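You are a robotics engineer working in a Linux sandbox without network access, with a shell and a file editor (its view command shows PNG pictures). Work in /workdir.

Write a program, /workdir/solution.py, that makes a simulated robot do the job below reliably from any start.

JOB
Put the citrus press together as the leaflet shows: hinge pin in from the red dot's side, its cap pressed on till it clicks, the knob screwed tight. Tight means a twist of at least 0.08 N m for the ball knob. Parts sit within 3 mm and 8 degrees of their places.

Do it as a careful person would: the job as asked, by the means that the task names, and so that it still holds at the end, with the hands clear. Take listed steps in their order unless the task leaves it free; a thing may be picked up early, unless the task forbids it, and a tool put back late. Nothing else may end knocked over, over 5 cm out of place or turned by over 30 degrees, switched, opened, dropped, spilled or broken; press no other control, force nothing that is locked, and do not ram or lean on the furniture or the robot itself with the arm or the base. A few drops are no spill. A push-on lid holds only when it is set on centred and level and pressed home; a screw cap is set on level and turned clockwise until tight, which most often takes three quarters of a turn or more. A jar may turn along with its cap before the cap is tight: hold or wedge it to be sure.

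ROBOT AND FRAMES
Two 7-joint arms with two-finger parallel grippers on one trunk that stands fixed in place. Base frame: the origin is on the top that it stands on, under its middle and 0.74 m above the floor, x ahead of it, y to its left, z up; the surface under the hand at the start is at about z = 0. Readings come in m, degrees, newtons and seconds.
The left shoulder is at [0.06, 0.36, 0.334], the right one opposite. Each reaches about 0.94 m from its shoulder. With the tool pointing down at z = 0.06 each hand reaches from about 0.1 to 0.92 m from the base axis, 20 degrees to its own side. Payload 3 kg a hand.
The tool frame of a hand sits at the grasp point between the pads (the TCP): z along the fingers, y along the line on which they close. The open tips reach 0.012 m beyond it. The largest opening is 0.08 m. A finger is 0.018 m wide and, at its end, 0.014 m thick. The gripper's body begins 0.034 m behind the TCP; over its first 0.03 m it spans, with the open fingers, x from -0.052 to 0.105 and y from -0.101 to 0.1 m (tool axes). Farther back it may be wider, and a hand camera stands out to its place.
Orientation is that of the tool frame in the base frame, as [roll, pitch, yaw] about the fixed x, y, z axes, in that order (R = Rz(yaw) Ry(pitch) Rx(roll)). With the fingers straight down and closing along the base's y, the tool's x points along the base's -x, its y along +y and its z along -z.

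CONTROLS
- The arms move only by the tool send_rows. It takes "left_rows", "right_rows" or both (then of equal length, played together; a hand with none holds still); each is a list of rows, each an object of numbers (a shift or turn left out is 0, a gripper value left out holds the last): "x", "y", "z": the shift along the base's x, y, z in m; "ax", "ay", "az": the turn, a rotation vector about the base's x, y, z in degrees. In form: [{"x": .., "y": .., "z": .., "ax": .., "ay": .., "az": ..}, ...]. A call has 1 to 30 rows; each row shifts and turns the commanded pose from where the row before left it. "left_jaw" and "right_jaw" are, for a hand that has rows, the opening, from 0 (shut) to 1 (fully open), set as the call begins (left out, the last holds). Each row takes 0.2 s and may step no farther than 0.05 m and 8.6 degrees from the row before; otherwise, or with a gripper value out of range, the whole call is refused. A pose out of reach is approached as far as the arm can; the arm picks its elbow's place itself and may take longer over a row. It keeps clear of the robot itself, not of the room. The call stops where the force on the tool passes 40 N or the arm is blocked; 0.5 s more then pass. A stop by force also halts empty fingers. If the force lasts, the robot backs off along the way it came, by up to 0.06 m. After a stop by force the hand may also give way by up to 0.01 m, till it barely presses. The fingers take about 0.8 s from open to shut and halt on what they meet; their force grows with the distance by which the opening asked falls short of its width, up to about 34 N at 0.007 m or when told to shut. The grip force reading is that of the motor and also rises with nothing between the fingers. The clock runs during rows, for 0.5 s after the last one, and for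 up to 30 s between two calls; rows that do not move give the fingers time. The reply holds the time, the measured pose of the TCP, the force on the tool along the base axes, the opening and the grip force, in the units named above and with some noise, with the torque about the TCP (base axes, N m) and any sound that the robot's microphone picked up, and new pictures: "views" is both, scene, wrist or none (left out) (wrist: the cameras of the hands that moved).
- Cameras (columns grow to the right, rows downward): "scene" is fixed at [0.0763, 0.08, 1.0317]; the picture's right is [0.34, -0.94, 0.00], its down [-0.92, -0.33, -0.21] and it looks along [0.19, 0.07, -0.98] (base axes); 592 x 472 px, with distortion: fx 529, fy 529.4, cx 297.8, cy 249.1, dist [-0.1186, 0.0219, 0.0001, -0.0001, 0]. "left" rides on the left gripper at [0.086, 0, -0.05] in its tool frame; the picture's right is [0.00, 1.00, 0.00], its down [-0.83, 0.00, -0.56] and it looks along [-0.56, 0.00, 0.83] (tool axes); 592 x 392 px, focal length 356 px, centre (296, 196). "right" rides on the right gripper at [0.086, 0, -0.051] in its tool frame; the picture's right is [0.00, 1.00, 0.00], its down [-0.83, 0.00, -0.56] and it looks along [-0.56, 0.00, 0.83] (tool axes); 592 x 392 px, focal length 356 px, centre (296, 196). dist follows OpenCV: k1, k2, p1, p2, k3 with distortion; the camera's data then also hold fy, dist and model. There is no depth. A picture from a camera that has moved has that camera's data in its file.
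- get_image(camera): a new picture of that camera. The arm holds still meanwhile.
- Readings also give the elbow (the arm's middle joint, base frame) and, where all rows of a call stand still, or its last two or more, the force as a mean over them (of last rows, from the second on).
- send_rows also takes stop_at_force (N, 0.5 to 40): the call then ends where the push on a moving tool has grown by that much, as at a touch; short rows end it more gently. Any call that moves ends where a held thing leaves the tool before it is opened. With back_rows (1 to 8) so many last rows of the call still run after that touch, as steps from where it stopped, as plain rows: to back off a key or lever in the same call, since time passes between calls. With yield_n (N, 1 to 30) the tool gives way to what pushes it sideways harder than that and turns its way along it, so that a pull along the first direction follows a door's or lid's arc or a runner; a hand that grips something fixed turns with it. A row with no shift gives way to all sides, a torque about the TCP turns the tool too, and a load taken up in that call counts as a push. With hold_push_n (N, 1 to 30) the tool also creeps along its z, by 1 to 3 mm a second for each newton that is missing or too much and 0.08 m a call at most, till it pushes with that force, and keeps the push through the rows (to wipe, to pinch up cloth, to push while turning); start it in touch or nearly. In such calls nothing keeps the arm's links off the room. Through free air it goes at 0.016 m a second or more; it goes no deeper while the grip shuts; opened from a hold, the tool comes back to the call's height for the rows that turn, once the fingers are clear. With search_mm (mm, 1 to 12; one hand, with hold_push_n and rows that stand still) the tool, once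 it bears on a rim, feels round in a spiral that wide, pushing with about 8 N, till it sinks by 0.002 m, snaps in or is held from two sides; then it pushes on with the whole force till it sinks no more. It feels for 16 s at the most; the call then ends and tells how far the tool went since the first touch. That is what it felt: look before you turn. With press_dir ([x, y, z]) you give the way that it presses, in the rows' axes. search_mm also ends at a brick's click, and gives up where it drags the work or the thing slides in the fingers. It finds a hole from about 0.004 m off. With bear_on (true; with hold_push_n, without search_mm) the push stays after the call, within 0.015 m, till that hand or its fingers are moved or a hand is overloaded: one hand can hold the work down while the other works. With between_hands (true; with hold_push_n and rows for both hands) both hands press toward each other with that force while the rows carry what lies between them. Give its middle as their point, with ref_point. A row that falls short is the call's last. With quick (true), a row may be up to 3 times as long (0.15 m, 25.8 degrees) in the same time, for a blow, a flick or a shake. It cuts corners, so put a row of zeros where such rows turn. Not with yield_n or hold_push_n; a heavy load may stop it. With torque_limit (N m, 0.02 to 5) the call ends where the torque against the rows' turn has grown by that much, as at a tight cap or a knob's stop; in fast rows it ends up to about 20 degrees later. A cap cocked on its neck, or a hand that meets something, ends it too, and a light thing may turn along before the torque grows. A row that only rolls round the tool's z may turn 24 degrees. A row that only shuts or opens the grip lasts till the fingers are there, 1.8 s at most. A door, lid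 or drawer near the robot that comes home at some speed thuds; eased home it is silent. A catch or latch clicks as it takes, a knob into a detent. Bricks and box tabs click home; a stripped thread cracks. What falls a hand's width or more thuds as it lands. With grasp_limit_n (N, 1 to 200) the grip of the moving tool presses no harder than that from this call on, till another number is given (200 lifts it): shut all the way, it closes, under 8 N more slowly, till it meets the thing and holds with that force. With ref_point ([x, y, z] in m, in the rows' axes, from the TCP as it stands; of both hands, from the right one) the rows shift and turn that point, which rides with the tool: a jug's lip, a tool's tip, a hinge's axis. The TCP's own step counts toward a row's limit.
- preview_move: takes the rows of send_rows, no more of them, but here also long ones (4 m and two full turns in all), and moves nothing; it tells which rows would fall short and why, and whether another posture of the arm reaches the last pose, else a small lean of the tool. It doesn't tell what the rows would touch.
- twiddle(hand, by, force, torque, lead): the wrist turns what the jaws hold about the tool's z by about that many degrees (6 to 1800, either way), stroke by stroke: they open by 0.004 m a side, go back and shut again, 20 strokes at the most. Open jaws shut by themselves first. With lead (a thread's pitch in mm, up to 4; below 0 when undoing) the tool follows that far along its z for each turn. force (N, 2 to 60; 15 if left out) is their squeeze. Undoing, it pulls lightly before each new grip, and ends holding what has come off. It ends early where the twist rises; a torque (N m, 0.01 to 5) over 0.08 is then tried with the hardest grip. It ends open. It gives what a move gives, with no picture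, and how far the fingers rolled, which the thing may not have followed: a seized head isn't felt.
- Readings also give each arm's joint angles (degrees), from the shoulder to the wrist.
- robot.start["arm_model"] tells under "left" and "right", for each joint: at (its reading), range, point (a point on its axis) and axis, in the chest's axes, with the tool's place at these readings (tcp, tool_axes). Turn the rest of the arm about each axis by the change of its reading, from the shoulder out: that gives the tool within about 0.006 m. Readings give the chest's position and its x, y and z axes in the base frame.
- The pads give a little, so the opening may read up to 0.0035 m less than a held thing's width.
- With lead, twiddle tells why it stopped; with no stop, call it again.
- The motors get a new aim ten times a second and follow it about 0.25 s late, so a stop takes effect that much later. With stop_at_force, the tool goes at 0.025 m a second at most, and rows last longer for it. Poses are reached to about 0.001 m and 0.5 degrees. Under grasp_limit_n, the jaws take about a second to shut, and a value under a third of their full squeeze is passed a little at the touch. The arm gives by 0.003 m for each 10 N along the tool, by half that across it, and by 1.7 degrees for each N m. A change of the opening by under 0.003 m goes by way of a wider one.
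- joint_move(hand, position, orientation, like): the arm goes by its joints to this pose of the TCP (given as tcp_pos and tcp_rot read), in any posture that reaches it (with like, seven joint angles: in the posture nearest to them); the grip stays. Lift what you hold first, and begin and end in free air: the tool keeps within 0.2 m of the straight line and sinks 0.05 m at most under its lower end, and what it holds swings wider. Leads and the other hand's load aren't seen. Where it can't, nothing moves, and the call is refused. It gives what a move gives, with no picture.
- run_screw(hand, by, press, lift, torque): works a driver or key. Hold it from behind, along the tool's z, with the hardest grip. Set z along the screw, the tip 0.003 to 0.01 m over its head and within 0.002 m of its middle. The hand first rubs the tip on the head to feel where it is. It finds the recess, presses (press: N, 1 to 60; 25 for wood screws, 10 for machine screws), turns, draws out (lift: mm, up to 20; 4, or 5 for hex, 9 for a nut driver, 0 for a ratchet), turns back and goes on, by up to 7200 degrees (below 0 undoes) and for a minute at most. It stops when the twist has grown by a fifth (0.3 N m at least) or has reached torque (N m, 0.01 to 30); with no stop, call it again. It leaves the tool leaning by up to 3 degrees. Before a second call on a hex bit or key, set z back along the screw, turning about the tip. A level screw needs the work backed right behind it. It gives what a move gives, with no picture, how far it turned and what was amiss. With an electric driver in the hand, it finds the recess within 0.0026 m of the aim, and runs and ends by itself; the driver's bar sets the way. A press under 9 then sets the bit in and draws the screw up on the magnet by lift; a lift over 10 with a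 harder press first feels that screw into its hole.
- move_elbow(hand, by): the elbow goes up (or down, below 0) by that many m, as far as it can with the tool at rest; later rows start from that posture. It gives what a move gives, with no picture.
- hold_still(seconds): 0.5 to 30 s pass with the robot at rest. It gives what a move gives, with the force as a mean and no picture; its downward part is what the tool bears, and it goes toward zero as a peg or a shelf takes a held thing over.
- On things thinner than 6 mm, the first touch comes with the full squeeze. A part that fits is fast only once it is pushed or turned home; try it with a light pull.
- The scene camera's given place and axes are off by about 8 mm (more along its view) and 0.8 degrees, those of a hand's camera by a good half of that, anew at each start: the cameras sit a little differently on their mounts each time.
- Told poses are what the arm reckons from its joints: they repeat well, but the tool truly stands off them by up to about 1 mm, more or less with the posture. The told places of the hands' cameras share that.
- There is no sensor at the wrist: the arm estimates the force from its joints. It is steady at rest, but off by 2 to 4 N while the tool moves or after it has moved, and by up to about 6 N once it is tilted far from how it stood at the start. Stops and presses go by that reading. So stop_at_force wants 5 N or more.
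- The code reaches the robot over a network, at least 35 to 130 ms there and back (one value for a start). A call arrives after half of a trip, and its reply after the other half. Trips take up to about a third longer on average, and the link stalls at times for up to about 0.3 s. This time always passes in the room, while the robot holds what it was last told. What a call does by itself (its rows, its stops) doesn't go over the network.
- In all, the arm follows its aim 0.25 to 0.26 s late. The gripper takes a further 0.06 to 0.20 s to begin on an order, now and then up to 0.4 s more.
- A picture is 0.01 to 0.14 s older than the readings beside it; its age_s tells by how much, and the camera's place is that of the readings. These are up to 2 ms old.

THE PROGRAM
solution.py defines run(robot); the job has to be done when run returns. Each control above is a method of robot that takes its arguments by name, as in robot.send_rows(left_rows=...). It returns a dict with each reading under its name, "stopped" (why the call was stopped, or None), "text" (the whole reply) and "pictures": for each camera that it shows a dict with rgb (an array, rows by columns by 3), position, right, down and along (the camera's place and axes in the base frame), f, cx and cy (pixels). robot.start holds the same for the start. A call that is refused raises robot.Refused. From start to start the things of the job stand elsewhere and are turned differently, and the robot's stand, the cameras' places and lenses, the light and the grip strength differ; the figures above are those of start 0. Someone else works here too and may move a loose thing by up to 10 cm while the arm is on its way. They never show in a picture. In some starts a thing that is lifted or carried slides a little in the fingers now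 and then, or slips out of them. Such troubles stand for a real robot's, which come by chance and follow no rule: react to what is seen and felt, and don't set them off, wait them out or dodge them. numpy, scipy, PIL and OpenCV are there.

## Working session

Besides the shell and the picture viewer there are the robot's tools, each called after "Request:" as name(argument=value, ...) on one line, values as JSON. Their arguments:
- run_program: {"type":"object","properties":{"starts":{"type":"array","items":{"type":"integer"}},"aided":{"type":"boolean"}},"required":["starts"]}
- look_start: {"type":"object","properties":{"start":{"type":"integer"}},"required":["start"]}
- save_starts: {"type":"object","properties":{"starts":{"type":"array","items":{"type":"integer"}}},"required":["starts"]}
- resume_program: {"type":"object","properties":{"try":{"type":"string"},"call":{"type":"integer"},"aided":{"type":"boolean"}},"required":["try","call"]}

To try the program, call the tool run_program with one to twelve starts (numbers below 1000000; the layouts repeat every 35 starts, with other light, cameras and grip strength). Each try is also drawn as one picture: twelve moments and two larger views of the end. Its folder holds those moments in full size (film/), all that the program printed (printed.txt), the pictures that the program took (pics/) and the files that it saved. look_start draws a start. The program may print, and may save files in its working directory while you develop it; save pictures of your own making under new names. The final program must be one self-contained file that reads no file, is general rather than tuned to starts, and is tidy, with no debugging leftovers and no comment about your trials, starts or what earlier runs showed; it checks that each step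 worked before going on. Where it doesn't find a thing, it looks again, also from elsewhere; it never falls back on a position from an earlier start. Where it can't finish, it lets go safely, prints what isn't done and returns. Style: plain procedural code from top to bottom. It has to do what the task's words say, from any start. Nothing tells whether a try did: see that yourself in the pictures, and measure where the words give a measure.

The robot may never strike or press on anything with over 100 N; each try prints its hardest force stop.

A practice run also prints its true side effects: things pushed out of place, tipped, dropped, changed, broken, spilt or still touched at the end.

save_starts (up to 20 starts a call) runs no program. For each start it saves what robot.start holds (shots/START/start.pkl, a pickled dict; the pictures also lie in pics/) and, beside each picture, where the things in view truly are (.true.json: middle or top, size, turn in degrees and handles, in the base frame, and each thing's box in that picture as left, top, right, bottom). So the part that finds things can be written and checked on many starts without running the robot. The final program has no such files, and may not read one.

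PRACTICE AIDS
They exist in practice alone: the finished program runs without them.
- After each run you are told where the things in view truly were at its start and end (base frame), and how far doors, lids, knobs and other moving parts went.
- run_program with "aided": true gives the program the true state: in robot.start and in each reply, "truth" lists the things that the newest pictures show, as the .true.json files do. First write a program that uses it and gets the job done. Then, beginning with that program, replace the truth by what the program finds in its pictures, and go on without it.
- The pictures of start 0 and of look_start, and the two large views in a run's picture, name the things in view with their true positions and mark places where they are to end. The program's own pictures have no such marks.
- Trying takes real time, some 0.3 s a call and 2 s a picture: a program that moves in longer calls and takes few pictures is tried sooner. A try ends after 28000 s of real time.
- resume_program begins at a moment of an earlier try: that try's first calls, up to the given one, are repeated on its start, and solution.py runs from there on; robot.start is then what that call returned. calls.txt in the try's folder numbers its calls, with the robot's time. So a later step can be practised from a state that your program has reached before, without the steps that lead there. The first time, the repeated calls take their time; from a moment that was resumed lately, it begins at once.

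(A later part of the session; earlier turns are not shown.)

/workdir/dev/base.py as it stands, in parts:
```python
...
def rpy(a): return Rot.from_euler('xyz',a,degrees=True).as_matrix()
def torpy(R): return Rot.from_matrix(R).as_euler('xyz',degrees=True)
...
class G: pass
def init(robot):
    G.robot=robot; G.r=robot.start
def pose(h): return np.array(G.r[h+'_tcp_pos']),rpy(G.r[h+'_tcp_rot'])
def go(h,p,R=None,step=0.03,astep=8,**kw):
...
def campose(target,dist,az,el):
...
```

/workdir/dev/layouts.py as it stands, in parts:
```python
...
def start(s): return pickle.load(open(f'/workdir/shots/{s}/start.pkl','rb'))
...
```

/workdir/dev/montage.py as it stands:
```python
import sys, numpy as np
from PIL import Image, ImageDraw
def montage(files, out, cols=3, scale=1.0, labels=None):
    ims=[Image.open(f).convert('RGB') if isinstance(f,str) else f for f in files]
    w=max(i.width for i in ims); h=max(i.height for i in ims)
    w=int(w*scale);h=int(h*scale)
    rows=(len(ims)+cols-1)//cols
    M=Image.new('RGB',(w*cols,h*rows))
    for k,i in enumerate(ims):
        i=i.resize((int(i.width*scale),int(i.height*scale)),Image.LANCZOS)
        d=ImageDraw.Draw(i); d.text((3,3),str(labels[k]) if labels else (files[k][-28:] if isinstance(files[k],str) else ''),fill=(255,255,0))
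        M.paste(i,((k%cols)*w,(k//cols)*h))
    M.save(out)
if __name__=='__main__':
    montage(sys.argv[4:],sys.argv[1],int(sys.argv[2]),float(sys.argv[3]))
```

View /workdir/dev/m1.png

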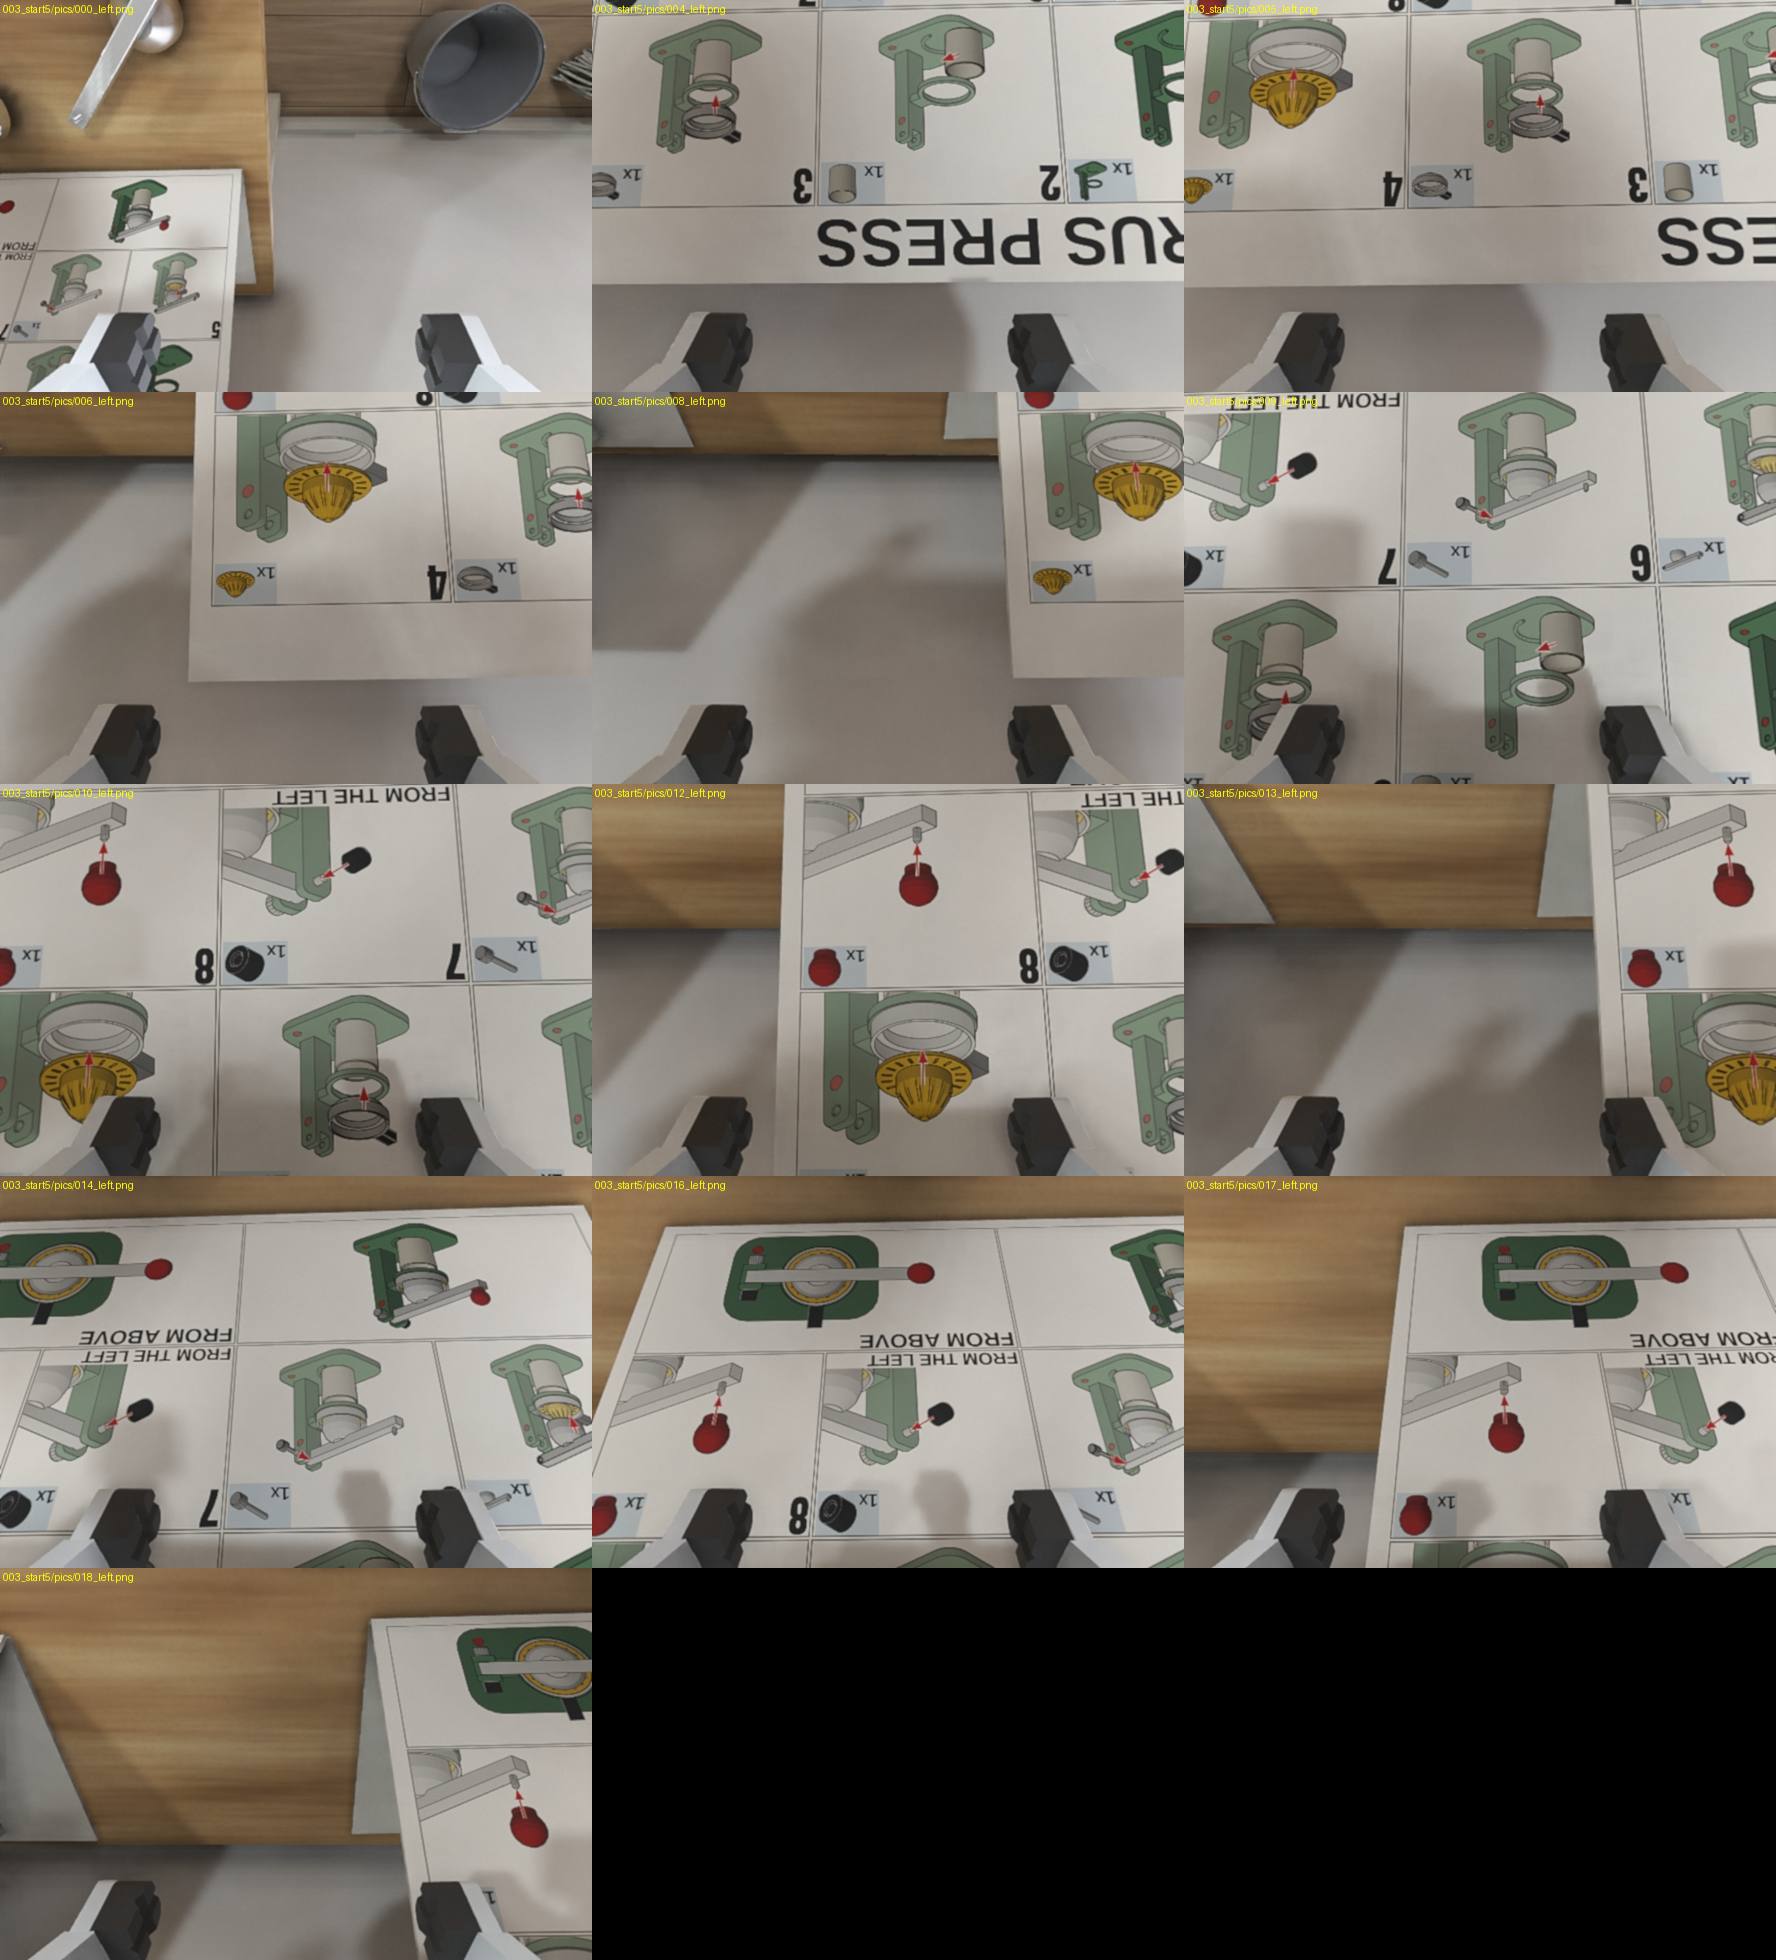

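```bash
cd /workdir && cat > dev/t_kin.py <<'E'
import sys; sys.path.insert(0,'/workdir/dev')
from base import *; from layouts import *
import cv2
DH=[(0,0.333,0),(0,0,-90),(0,0.316,90),(0.0825,0,90),(-0.0825,0.384,-90),(0,0,90),(0.088,0,90)]
def fk(h,j,o7,tcp=0.207):
    s=-1 if h=='left' else 1
    q=np.radians([s*j[0],j[1],s*j[2],-j[3],s*j[4],180-j[5],s*j[6]+o7])
    T=np.eye(4); T[:3,3]=[0.06,-s*0.36,0.001]
    for (a,d,al),t in zip(DH,q):
        al=np.radians(al);c,sn,ca,sa=np.cos(t),np.sin(t),np.cos(al),np.sin(al)
        T=T@np.array([[c,-sn,0,a],[sn*ca,c*ca,-sa,-d*sa],[sn*sa,c*sa,ca,d*ca],[0,0,0,1]])
    return T[:3,3]+T[:3,2]*tcp,T[:3,:3]
for s in STARTS[:8]:
    d=start(s)
    for h in('left','right'):
        p,R=fk(h,d[h+'_joint angles'],0)
        print(s,h,np.round((p-d[h+'_tcp_pos'])*1000,1),np.round(Rot.from_matrix(R.T@rpy(d[h+'_tcp_rot'])).as_rotvec(degrees=True),1),d['arm_model'][h]['range'][6])
p,R=fk('left',[31.4, 21.8, 12.3, 111.6, -6.1, 47.2, 46.8],0);print(p-[0.5115, -0.0602, 0.1896])
p,R=fk('left',[15.0, -3.6, -0.5, 146.4, -12.7, 20.2, 25.7],0);print(p-[0.5479,0.231,0.2259])
for s in STARTS:
    d=start(s);o=[]
    for c in('left','right','scene'):
        g=cv2.cvtColor(d['pictures'][c]['rgb'],cv2.COLOR_RGB2GRAY).astype(np.float32)
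        a=cv2.GaussianBlur(g,(0,0),0.7);b=cv2.GaussianBlur(g,(0,0),2)
        G1=np.hypot(cv2.Sobel(a,-1,1,0),cv2.Sobel(a,-1,0,1));G2=np.hypot(cv2.Sobel(b,-1,1,0),cv2.Sobel(b,-1,0,1))
        m=G2>np.percentile(G2,99)
        o.append('%s sharp %.2f noise %.1f mean %3d'%(c[0],np.median(G1[m]/G2[m]),np.median(np.abs(g-cv2.medianBlur(g,3)))*1.5+np.std(np.clip(g-a,-4,4)),g.mean()))
    print(s,' | '.join(o))
E
python3 dev/t_kin.py
```

```text
0 left [-0.4  0.3 -0.5] [0.000e+00 1.000e-01 1.799e+02] [-209.0, 119.0]
0 right [ 0.5 -0.4  0.5] [0.0e+00 1.0e-01 1.8e+02] [-209.0, 119.0]
1 left [-0.2 -0.1 -0.5] [1.0e-01 0.0e+00 1.8e+02] [-209.0, 119.0]
1 right [0.2 0.5 0.3] [   0.2   -0.  -179.9] [-209.0, 119.0]
2 left [0.2 0.3 0.3] [1.000e-01 2.000e-01 1.799e+02] [-209.0, 119.0]
2 right [ 0.7 -0.9  0.1] [-0.000e+00 -1.000e-01  1.799e+02] [-209.0, 119.0]
3 left [ 0.1 -0.5 -0.2] [0.000e+00 1.000e-01 1.799e+02] [-209.0, 119.0]
3 right [ 0.   0.2 -0.2] [  -0.    0. -180.] [-209.0, 119.0]
4 left [ 0.1 -0.2  0. ] [-0.0e+00 -1.0e-01  1.8e+02] [-209.0, 119.0]
4 right [-0.   0.3  0.6] [ 1.0e-01 -1.0e-01 -1.8e+02] [-209.0, 119.0]
5 left [ 0.3 -0.2  0.5] [-1.000e-01  1.000e-01  1.799e+02] [-209.0, 119.0]
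5 right [-0.1 -0.  -0.3] [   0.   -0. -180.] [-209.0, 119.0]
6 left [ 0.4 -0.3  0. ] [  0.   -0.  179.9] [-209.0, 119.0]
6 right [ 0.1 -0.4 -0.4] [-0.0e+00 -1.0e-01  1.8e+02] [-209.0, 119.0]
7 left [-0.3  0.6 -0.5] [-2.000e-01  1.000e-01 -1.799e+02] [-209.0, 119.0]
7 right [-0.   0.3 -0.4] [  0.  -0. 180.] [-209.0, 119.0]
[-0.0002233  -0.00054543  0.00030383]
[0.00022541 0.00016918 0.00027803]
0 l sharp 1.82 noise 1.3 mean 147 | r sharp 2.30 noise 3.5 mean 158 | s sharp 1.88 noise 3.3 mean 145
1 l sharp 1.88 noise 1.6 mean 140 | r sharp 1.71 noise 2.8 mean 159 | s sharp 1.80 noise 3.1 mean 134
2 l sharp 1.78 noise 3.0 mean 127 | r sharp 1.94 noise 1.6 mean 140 | s sharp 1.91 noise 1.7 mean 172
3 l sharp 2.16 noise 3.2 mean 136 | r sharp 2.03 noise 3.1 mean 134 | s sharp 1.85 noise 1.5 mean 130
4 l sharp 2.07 noise 1.8 mean 156 | r sharp 2.31 noise 3.4 mean 138 | s sharp 1.72 noise 1.5 mean 128
5 l sharp 1.73 noise 1.3 mean 138 | r sharp 1.77 noise 3.2 mean 153 | s sharp 1.92 noise 3.4 mean 150
6 l sharp 1.59 noise 1.0 mean 120 | r sharp 1.82 noise 3.2 mean 117 | s sharp 1.84 noise 3.3 mean 123
7 l sharp 2.19 noise 3.4 mean 162 | r sharp 1.99 noise 3.2 mean 134 | s sharp 2.00 noise 1.6 mean 130
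8 l sharp 1.47 noise 2.8 mean 129 | r sharp 2.27 noise 3.6 mean 127 | s sharp 2.00 noise 1.6 mean 123
9 l sharp 1.82 noise 1.4 mean 121 | r sharp 1.66 noise 1.3 mean 107 | s sharp 1.83 noise 1.4 mean 112
10 l sharp 2.17 noise 1.6 mean 145 | r sharp 1.63 noise 3.1 mean 153 | s sharp 1.81 noise 1.5 mean 138
11 l sharp 1.98 noise 3.1 mean 146 | r sharp 1.94 noise 1.6 mean 124 | s sharp 1.86 noise 1.4 mean 153
12 l sharp 1.84 noise 1.4 mean 149 | r sharp 2.14 noise 3.3 mean 125 | s sharp 1.91 noise 1.7 mean 137
14 l sharp 1.84 noise 2.9 mean 136 | r sharp 1.91 noise 3.3 mean 141 | s sharp 1.82 noise 1.5 mean 138
15 l sharp 2.00 noise 3.2 mean 127 | r sharp 2.26 noise 3.4 mean 144 | s sharp 1.84 noise 1.6 mean 121
16 l sharp 1.84 noise 2.8 mean 115 | r sharp 2.26 noise 3.3 mean 110 | s sharp 1.90 noise 1.6 mean 131
17 l sharp 1.97 noise 3.1 mean 136 | r sharp 1.63 noise 1.3 mean 142 | s sharp 1.92 noise 3.2 mean 129
18 l sharp 2.07 noise 1.4 mean 131 | r sharp 2.02 noise 3.3 mean 125 | s sharp 1.86 noise 3.1 mean 124
19 l sharp 2.08 noise 3.2 mean 144 | r sharp 1.89 noise 3.1 mean 120 | s sharp 1.99 noise 1.6 mean 134
20 l sharp 2.03 noise 3.2 mean 115 | r sharp 1.93 noise 1.7 mean 122 | s sharp 1.95 noise 1.6 mean 117
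21 l sharp 1.74 noise 3.1 mean 116 | r sharp 1.90 noise 3.1 mean 101 | s sharp 1.89 noise 3.3 mean 117
22 l sharp 2.09 noise 1.6 mean 125 | r sharp 1.86 noise 3.3 mean 125 | s sharp 1.83 noise 1.5 mean 117
23 l sharp 1.82 noise 1.3 mean 148 | r sharp 2.20 noise 3.3 mean 138 | s sharp 1.93 noise 1.6 mean 148
24 l sharp 1.82 noise 3.2 mean 134 | r sharp 1.80 noise 1.5 mean 151 | s sharp 1.85 noise 3.4 mean 122
25 l sharp 1.76 noise 1.2 mean 120 | r sharp 2.20 noise 1.9 mean 129 | s sharp 1.81 noise 1.5 mean 129
26 l sharp 1.82 noise 1.3 mean 121 | r sharp 1.73 noise 3.1 mean 136 | s sharp 1.88 noise 3.1 mean 132
27 l sharp 1.77 noise 1.6 mean 152 | r sharp 1.93 noise 1.6 mean 134 | s sharp 1.82 noise 3.2 mean 133
28 l sharp 2.16 noise 3.0 mean 139 | r sharp 2.09 noise 3.3 mean 127 | s sharp 1.92 noise 3.1 mean 128
29 l sharp 1.96 noise 3.0 mean 124 | r sharp 1.88 noise 1.6 mean 132 | s sharp 1.83 noise 1.6 mean 143
30 l sharp 2.03 noise 3.1 mean 132 | r sharp 1.82 noise 1.4 mean 133 | s sharp 1.95 noise 3.3 mean 127
31 l sharp 2.09 noise 3.0 mean 168 | r sharp 1.77 noise 1.5 mean 115 | s sharp 1.81 noise 1.5 mean 129
32 l sharp 1.47 noise 1.1 mean 112 | r sharp 2.27 noise 3.3 mean 122 | s sharp 1.94 noise 3.1 mean 110
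33 l sharp 1.70 noise 1.3 mean 118 | r sharp 1.99 noise 3.3 mean 135 | s sharp 1.86 noise 1.5 mean 131
34 l sharp 2.09 noise 3.1 mean 145 | r sharp 1.69 noise 2.8 mean 106 | s sharp 1.97 noise 3.2 mean 130
```

```bash
cd /workdir && cat > dev/kin.py <<'E'
import numpy as np
DH=[(0,0.333,0),(0,0,-90),(0,0.316,90),(0.0825,0,90),(-0.0825,0.384,-90),(0,0,90),(0.088,0,90)]
SIDE={'left':1,'right':-1}
LO=np.array([-164,-99,-164,6,-164,-33,-209.]);HI=np.array([164,99,164,174,164,179,119.])
def rz(t):
    c,s=np.cos(t),np.sin(t);M=np.zeros(np.shape(t)+(3,3));M[...,0,0]=c;M[...,1,1]=c;M[...,0,1]=-s;M[...,1,0]=s;M[...,2,2]=1;return M
def ry(t):
    c,s=np.cos(t),np.sin(t);M=np.zeros(np.shape(t)+(3,3));M[...,0,0]=c;M[...,2,2]=c;M[...,0,2]=s;M[...,2,0]=-s;M[...,1,1]=1;return M
def rx(t):
    c,s=np.cos(t),np.sin(t);return np.array([[1,0,0],[0,c,-s],[0,s,c]])
def frames(h,J):
    J=np.atleast_2d(J);s=-SIDE[h]
    q=np.radians(J*[s,1,s,-1,s,-1,s]+[0,0,0,0,0,180,180])
    R=np.tile(np.eye(3),(len(J),1,1));p=np.tile([0.06,0.36*SIDE[h],0.001],(len(J),1));out=[]
    for i,(a,d,al) in enumerate(DH):
        p=p+a*R[:,:,0];R=R@rx(np.radians(al));p=p+d*R[:,:,2];R=R@rz(q[:,i]);out.append((p,R))
    out.append((p+0.207*R[:,:,2],R))
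    return out
def ik(h,p,R,j7=np.arange(-206,118,4.)):
    s=-SIDE[h];q7=np.radians(s*j7+180)
    R6=R@rz(-q7)@rx(-np.pi/2)
    v=np.array([0.06,0.36*SIDE[h],0.334])-(p-0.207*R[:,2]-0.088*R6[:,:,0])
    l1,l2=np.hypot(0.0825,0.316),np.hypot(0.0825,0.384)
    c=((v*v).sum(1)-l1*l1-l2*l2)/(2*l1*l2)
    q4=-np.arccos(np.clip(c,-1,1))-np.arctan2(0.0825,0.316)-np.arctan2(0.0825,0.384)
    v4=np.array([0.0825,-0.384,0])+rz(-q4)@np.array([-0.0825,-0.316,0])
    v6=np.einsum('nji,nj->ni',R6,v)
    k=v4[:,1]/np.hypot(v6[:,0],v6[:,1]);ok=(abs(c)<1)&(abs(k)<1);out=[]
    for b in(1,-1):
        q6=np.arctan2(v6[:,0],v6[:,1])+b*np.arccos(np.clip(k,-1,1))
        w=np.einsum('nij,nj->ni',rz(q6),v6)
        q5=np.arctan2(v4[:,0],v4[:,2])-np.arctan2(w[:,0],w[:,2])
        R3=R6@rz(-q6)@ry(-q5)@rz(-q4)@rx(-np.pi/2)
        for e in(1,-1):
            q2=e*np.arccos(np.clip(R3[:,2,2],-1,1));q1=np.arctan2(e*R3[:,1,2],e*R3[:,0,2]);q3=np.arctan2(e*R3[:,2,1],-e*R3[:,2,0])
            J=np.degrees(np.column_stack([s*q1,q2,s*q3,-q4,s*q5,np.pi-q6]));J=(J+180)%360-180
            J=np.column_stack([J,j7]);out.append(J[ok&(J>LO).all(1)&(J<HI).all(1)])
    return np.vstack(out)
if __name__=='__main__':
    j=np.array([31.4, 21.8, 12.3, 111.6, -6.1, 47.2, 46.8])
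    for h in SIDE:
        p,R=frames(h,j)[-1];J=ik(h,p[0],R[0]);print(len(J),np.abs(frames(h,J)[-1][0]-p).max(),np.abs(frames(h,J)[-1][1]-R).max());print(J[np.abs(J-j).sum(1).argmin()])
E
python3 dev/kin.py
cat > solution.py <<'E'
import sys; sys.path.insert(0,'/workdir/dev')
from base import *
import kin
def jm(h,p,R):
    J=kin.ik(h,p,R)
    if not len(J): print('no ik');return False
    cur=np.array(G.r[h+'_joint angles'])
    F=kin.frames(h,J)
    m=np.minimum(J-kin.LO,kin.HI-J).min(1)
    cost=np.abs(J[:,2])*1.0+np.abs(J[:,0])*0.3-np.minimum(m,15)*8+np.abs(J[:,4])*0.2-F[3][0][:,2]*300
    j=J[cost.argmin()]
    try: G.r=G.robot.joint_move(hand=h,position=[float(x) for x in p],orientation=[float(x) for x in torpy(R)],like=[float(x) for x in j])
    except G.robot.Refused as e: print('refused',e);return False
    print('jm',np.round(j),G.r[h+'_joint angles'],G.r['stopped'],G.r['t'])
    return True
def view(h,t,d,az,el,name):
    p,R=campose(t,d,az,el)
    if not len(kin.ik(h,p,R)): print('no ik',name,az,el);return
    p0,R0=pose(h)
    if p0[2]<0.27: go(h,[p0[0],p0[1],0.28])
    if jm(h,np.array([p[0],p[1],max(p[2],0.28)]),R):
        go(h,p,R,views='wrist');print('VIEW',name,az,el,d)
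def run(robot):
    init(robot)
    go('left',[0.40,0.62,0.45])
    go('right',[0.35,-0.1,0.4])
    S=[0.421,0.112,0.08]
    for d,az,el in((0.24,90,10),(0.24,90,45),(0.26,90,88),(0.24,45,25)): view('right',S,d,az,el,'stand')
    view('right',[0.375,0.112,0.14],0.14,90,5,'fork')
    view('right',[0.375,0.112,0.14],0.14,0,8,'fork')
    view('right',[0.375,0.112,0.14],0.15,90,85,'fork')
    for d,az,el in((0.14,90,88),(0.14,90,45),(0.15,100,14)): view('right',[0.22,0.114,0.02],d,az,el,'funnel')
    for d,az,el in((0.14,90,88),(0.14,70,45),(0.14,80,14)): view('right',[0.428,-0.009,0.02],d,az,el,'reamer')
    for d,az,el in((0.13,90,88),(0.13,90,45),(0.13,20,25)): view('right',[0.29,-0.056,0.02],d,az,el,'rest')
    for d,az,el in((0.13,90,88),(0.13,110,15)): view('right',[0.185,-0.04,0.02],d,az,el,'knob')
    go('right',[0.3,-0.2,0.3])
E
```

```text
34 6.106226635438361e-16 1.5011863280234294e-15
[ 33.63358979  21.63322654   9.92320244 111.62144557  -4.88337027
  47.1264236   46.        ]
34 7.771561172376096e-16 1.5414102286226417e-15
[ 33.63358979  21.63322654   9.92320244 111.62144557  -4.88337027
  47.1264236   46.        ]
```

Request:
run_program(starts=[0])

```text
start 0: the program ran to its end; ended at 124 s after 56 calls; force stops 1, the hardest at 40 N; side effects: none; picture: runs/004_start0/film.png
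truly, at the start (base frame, m): green press stand middle [0.421, 0.112, 0.08], turned 90.0 degrees; juice cup middle [0.227, 0.379, 0.031], turned 143.0 degrees; juice funnel middle [0.22, 0.114, 0.016], turned 100.0 degrees; reamer cone middle [0.428, -0.009, 0.018], turned -164.0 degrees; press lever middle [0.375, 0.338, 0.031], turned 25.0 degrees; hinge pin middle [0.295, -0.073, 0.02], turned -64.0 degrees; pin cap middle [0.282, -0.023, 0.02], turned 82.0 degrees; ball knob middle [0.185, -0.04, 0.015], turned -127.0 degrees; citrus press leaflet middle [0.623, 0.084, 0.133], turned -89.0 degrees; pin rest middle [0.29, -0.056, 0.01], turned -75.0 degrees; hexagon drive nut middle [0.41, -0.25, 0.007], turned -80.0 degrees
truly, at the end (base frame, m): green press stand middle [0.421, 0.112, 0.08], turned 90.0 degrees; juice cup middle [0.227, 0.379, 0.031], turned 143.0 degrees; juice funnel middle [0.22, 0.114, 0.016], turned 100.0 degrees; reamer cone middle [0.428, -0.009, 0.018], turned -164.0 degrees; press lever middle [0.375, 0.338, 0.031], turned 25.0 degrees; hinge pin middle [0.295, -0.073, 0.02], turned -64.0 degrees; pin cap middle [0.282, -0.023, 0.02], turned 82.0 degrees; ball knob middle [0.185, -0.04, 0.015], turned -127.0 degrees; guide bush middle [0.32, -0.25, 0.009], turned -90.0 degrees; burr ring middle [0.335, -0.33, 0.014], turned -55.0 degrees; hexagon drive nut middle [0.41, -0.25, 0.007], turned -80.0 degrees; pin rest middle [0.29, -0.056, 0.01], turned -75.0 degrees; brass band middle [0.43, -0.335, 0.004], turned -90.0 degrees
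.2, 138.5, 8.9, 40.2, -34.2] None 78.8
right at [ 0.4256 -0.014   0.0855] err [-0.6 -0.2 -0.5] 0.4 [36.4, 18.1, 7.6, 142.3, 13.3, 10.2, -39.3] [0.7, -1.4, 0.2]
VIEW reamer 70 45 0.14
right at [ 0.4255 -0.0138  0.2802] err [-0.1  0.2  0.2] 0.1 [35.8, -8.0, 6.7, 138.9, 9.0, 39.7, -33.7] [1.2, 1.5, -1.2]
jm [  22.  -16.   16.  150.   73.   32. -102.] [22.7, -15.4, 15.3, 150.1, 73.5, 31.6, -102.3] None 85.4
right at [ 0.4205 -0.0467  0.0745] err [-0.8  0.1  0.6] 0.3 [24.7, 18.4, 13.7, 140.8, 114.0, 25.2, -153.0] [0.4, -1.2, 0.5]
VIEW reamer 80 14 0.14
right at [ 0.4206 -0.0471  0.2801] err [ 0.1 -0.4  0.1] 0.2 [22.6, -15.7, 15.5, 150.2, 72.0, 31.7, -101.0] [-1.1, 0.0, -0.4]
jm [ 59.  -2.   4. 127. -14.  84. -22.] [49.6, -1.8, 13.3, 126.9, -13.6, 84.2, -22.2] None 92.3
right at [ 0.2901 -0.0141  0.0617] err [ 0.1  0.3 -0.1] 0.4 [49.4, 23.2, 11.9, 131.7, -23.6, 57.2, -10.1] [-0.1, -0.4, 1.0]
VIEW rest 90 88 0.13
right at [ 0.2895 -0.0143  0.2799] err [-0.6 -0.2 -0.1] 0.2 [47.3, -2.1, 15.7, 127.2, -13.8, 83.9, -22.3] [1.9, 0.1, -1.3]
jm [ 51. -30.   0. 159.  10.  43. -46.] [50.7, -29.7, 0.5, 158.7, 10.0, 42.9, -45.8] None 98.5
right at [ 0.2902 -0.054   0.0785] err [ 0.2  0.1 -0.4] 0.4 [60.2, 8.1, 0.6, 158.6, 55.3, 6.7, -84.0] [2.4, -0.3, 1.0]
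VIEW rest 90 45 0.13
right at [ 0.2895 -0.0546  0.2799] err [-0.7 -0.6 -0.1] 0.1 [52.4, -29.7, -1.5, 158.7, 9.2, 43.0, -45.4] [-0.4, -1.1, 0.5]
jm [ 59. -39.  -3. 170. -42.  30.  70.] [61.5, -38.8, -5.3, 169.5, -44.3, 30.9, 71.9] None 106.2
right at [ 0.2727 -0.0615  0.0765] err [-0.1  0.8  0.5] 0.3 [-54.9, -28.2, 127.9, 170.8, 10.7, -25.8, 49.4] [1.1, 0.5, -0.5]
VIEW rest 20 25 0.13
right at [ 0.2724 -0.0621  0.28  ] err [-0.3 -0.6  0. ] 0.4 [19.2, -53.1, 53.6, 170.0, 39.2, 29.3, 15.1] [1.3, -0.2, -1.9]
jm [ 51.  -6.  24. 131.  -6.  86. -14.] [49.7, -6.0, 24.9, 131.0, -6.1, 85.6, -13.9] None 113.7
right at [0.185  0.0015 0.0621] err [ 0.  -0.1  0.3] 0.1 [50.4, 21.8, 22.6, 136.0, -19.9, 57.3, -0.3] [0.3, -1.3, -1.4]
VIEW knob 90 88 0.13
right at [0.1844 0.0013 0.2802] err [-0.6 -0.2  0.2] 0.2 [47.6, -6.3, 26.9, 131.0, -5.7, 85.6, -14.3] [1.1, -1.4, 0.9]
jm [  18.  -58.   34.  173.   76.   69. -106.] [20.1, -57.2, 32.5, 173.3, 75.5, 67.2, -105.7] None 121.2
right at [ 0.1961 -0.0657  0.2541] err [  1.6   0.4 182.1] 0.1 [-0.4, -70.2, 52.6, 173.9, 90.2, 87.5, -111.8] [0.5, 0.7, 0.8]
VIEW knob 110 15 0.13
right at [ 0.2991 -0.2004  0.2999] err [-0.9 -0.4 -0.1] 0.1 [-28.0, -52.8, 32.9, 163.8, 59.0, 94.5, -133.8] [0.0, 1.9, 0.6]
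```

```bash
cd /workdir; grep -n "VIEW\|STOP\|no ik\|refused" runs/004_start0/printed.txt | cut -c1-220; grep -B2 -A1 STOP runs/004_start0/printed.txt | cut -c1-220; ls runs/004_start0/pics/*right.png | xargs -n1 basename | tr '\n' ' '; F=($(ls runs/004_start0/pics/*right.png)); python3 dev/montage.py dev/m1.png 3 1 ${F[@]:1:9};  python3 dev/montage.py dev/m2.png 3 1 ${F[@]:10:9}
```

```text
5:VIEW stand 90 10 0.24
9:VIEW stand 90 45 0.24
13:VIEW stand 90 88 0.26
17:VIEW stand 45 25 0.24
21:VIEW fork 90 5 0.14
25:VIEW fork 0 8 0.14
29:VIEW fork 90 85 0.15
33:VIEW funnel 90 88 0.14
37:VIEW funnel 90 45 0.14
41:VIEW funnel 100 14 0.15
44:STOP stopped in row 7 (right hand): the force on the tool passed its limit at 40 N (the readings are from after the stop); the commanded pose is now the measured one
46:VIEW reamer 90 88 0.14
50:VIEW reamer 70 45 0.14
54:VIEW reamer 80 14 0.14
58:VIEW rest 90 88 0.13
62:VIEW rest 90 45 0.13
66:VIEW rest 20 25 0.13
70:VIEW knob 90 88 0.13
74:VIEW knob 110 15 0.13
right at [0.2288 0.0665 0.2802] err [-0.4 -0.5  0.2] 0.2 [75.9, -19.2, -6.2, 155.4, 70.7, 19.0, -94.2] [0.5, 0.4, -1.0]
jm [ 48.  17.   6. 103. -20.  88. -30.] [47.7, 16.7, 6.5, 102.9, -19.9, 87.8, -29.8] None 72.6
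STOP stopped in row 7 (right hand): the force on the tool passed its limit at 40 N (the readings are from after the stop); the commanded pose is now the measured one
right at [0.4272 0.0324 0.0925] err [-0.8  0.2 20.7] 0.2 [47.2, 32.9, 6.1, 107.9, -23.7, 68.4, -22.5] [1.4, -2.6, 0.4]
000_right.png 005_right.png 009_right.png 013_right.png 016_right.png 021_right.png 025_right.png 029_right.png 032_right.png 036_right.png 040_right.png 044_right.png 048_right.png 052_right.png 056_right.png 060_right.png 065_right.png 069_right.png 073_right.png 
```

View /workdir/dev/m1.png

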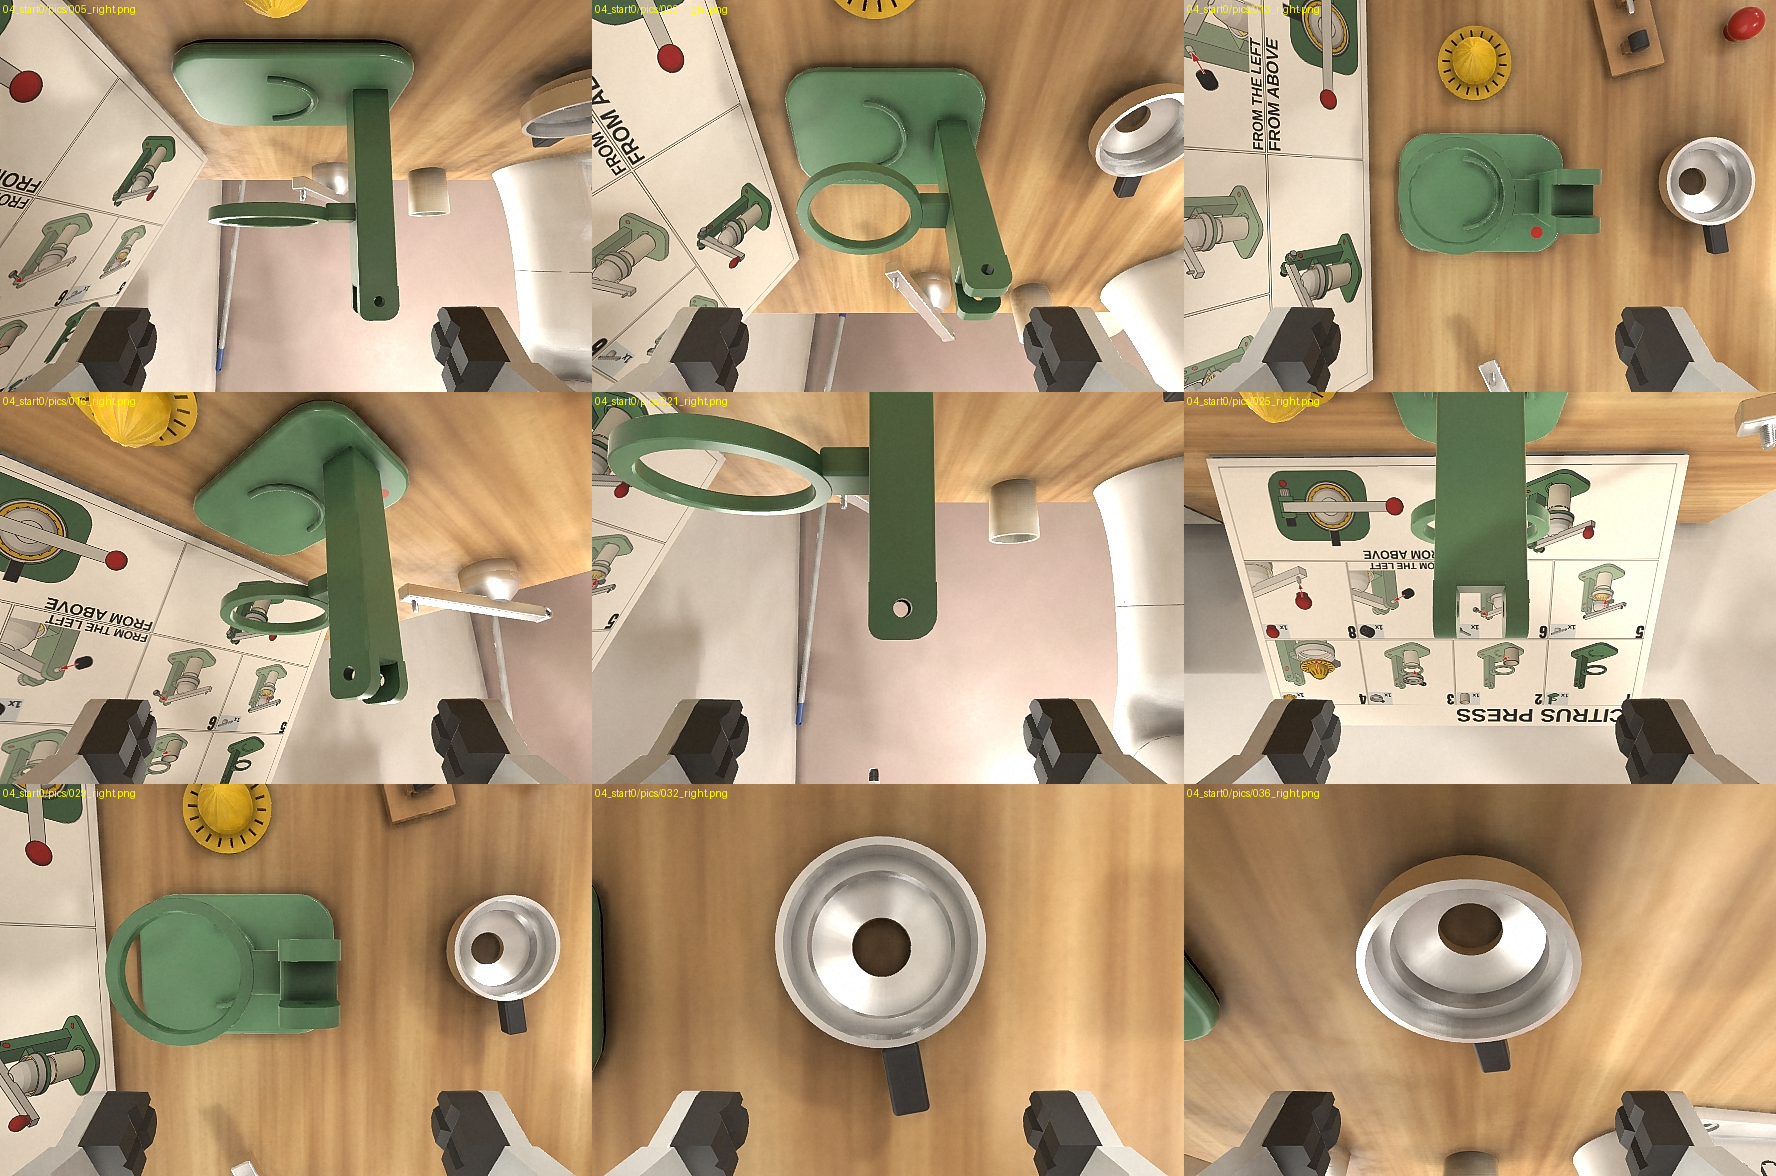

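View /workdir/dev/m2.png

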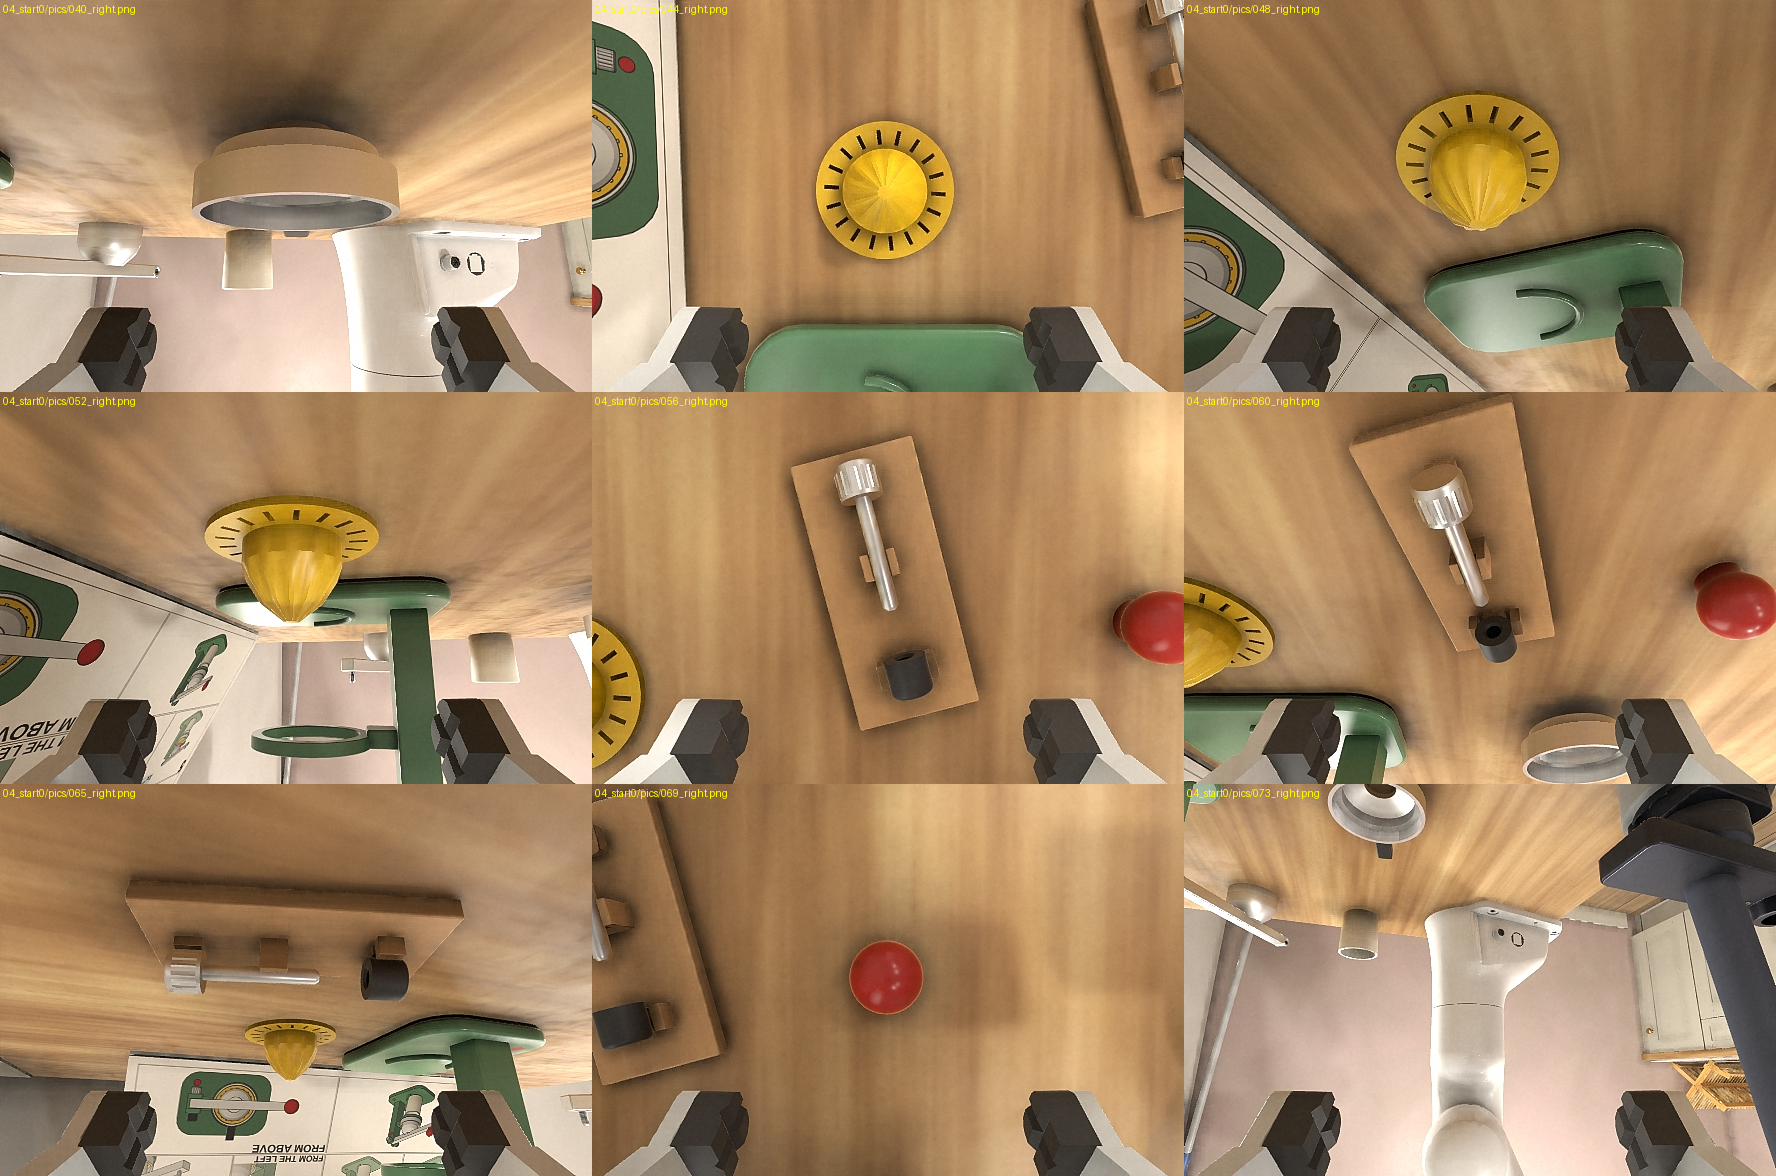

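```bash
cd /workdir && python3 - <<'E'
s=open('solution.py').read()
s=s[:s.index('def run(robot)')]
open('dev/explore.py','w').write(s)
E
cat > solution.py <<'E'
import sys; sys.path.insert(0,'/workdir/dev')
from explore import *
def run(robot):
    init(robot)
    go('right',[0.35,-0.3,0.4])
    go('left',[0.40,0.5,0.45])
    for d,az,el in((0.17,0,56),(0.16,-30,12),(0.2,-60,88)): view('left',[0.336,0.344,0.03],d,az,el,'cup')
    go('left',[0.40,0.5,0.4])
    L=np.array([0.19,0.118,0.045]);u=np.array([np.cos(np.radians(50)),np.sin(np.radians(50)),0])
    view('right',L,0.2,90,86,'lever')
    view('right',L,0.2,140,25,'lever')
    view('right',L,0.2,140,8,'lever')
    view('right',L-u*0.08,0.13,140,10,'lever')
    view('right',L+u*0.07,0.13,140,10,'lever')
    view('right',L-u*0.08,0.13,90,70,'lever')
    view('right',[0.364,-0.082,0.02],0.13,90,12,'knob')
    go('right',[0.35,-0.2,0.3])
    jm('left',np.array([0.4,0.25,0.3]),DOWN)
    view('right',[0.38,0.25,0.38],0.33,90,5,'hand')
    jm('left',np.array([0.4,0.25,0.3]),rv([0,0,-90])@DOWN)
    robot.get_image(camera='right')
E
```

```text
(no output)
```

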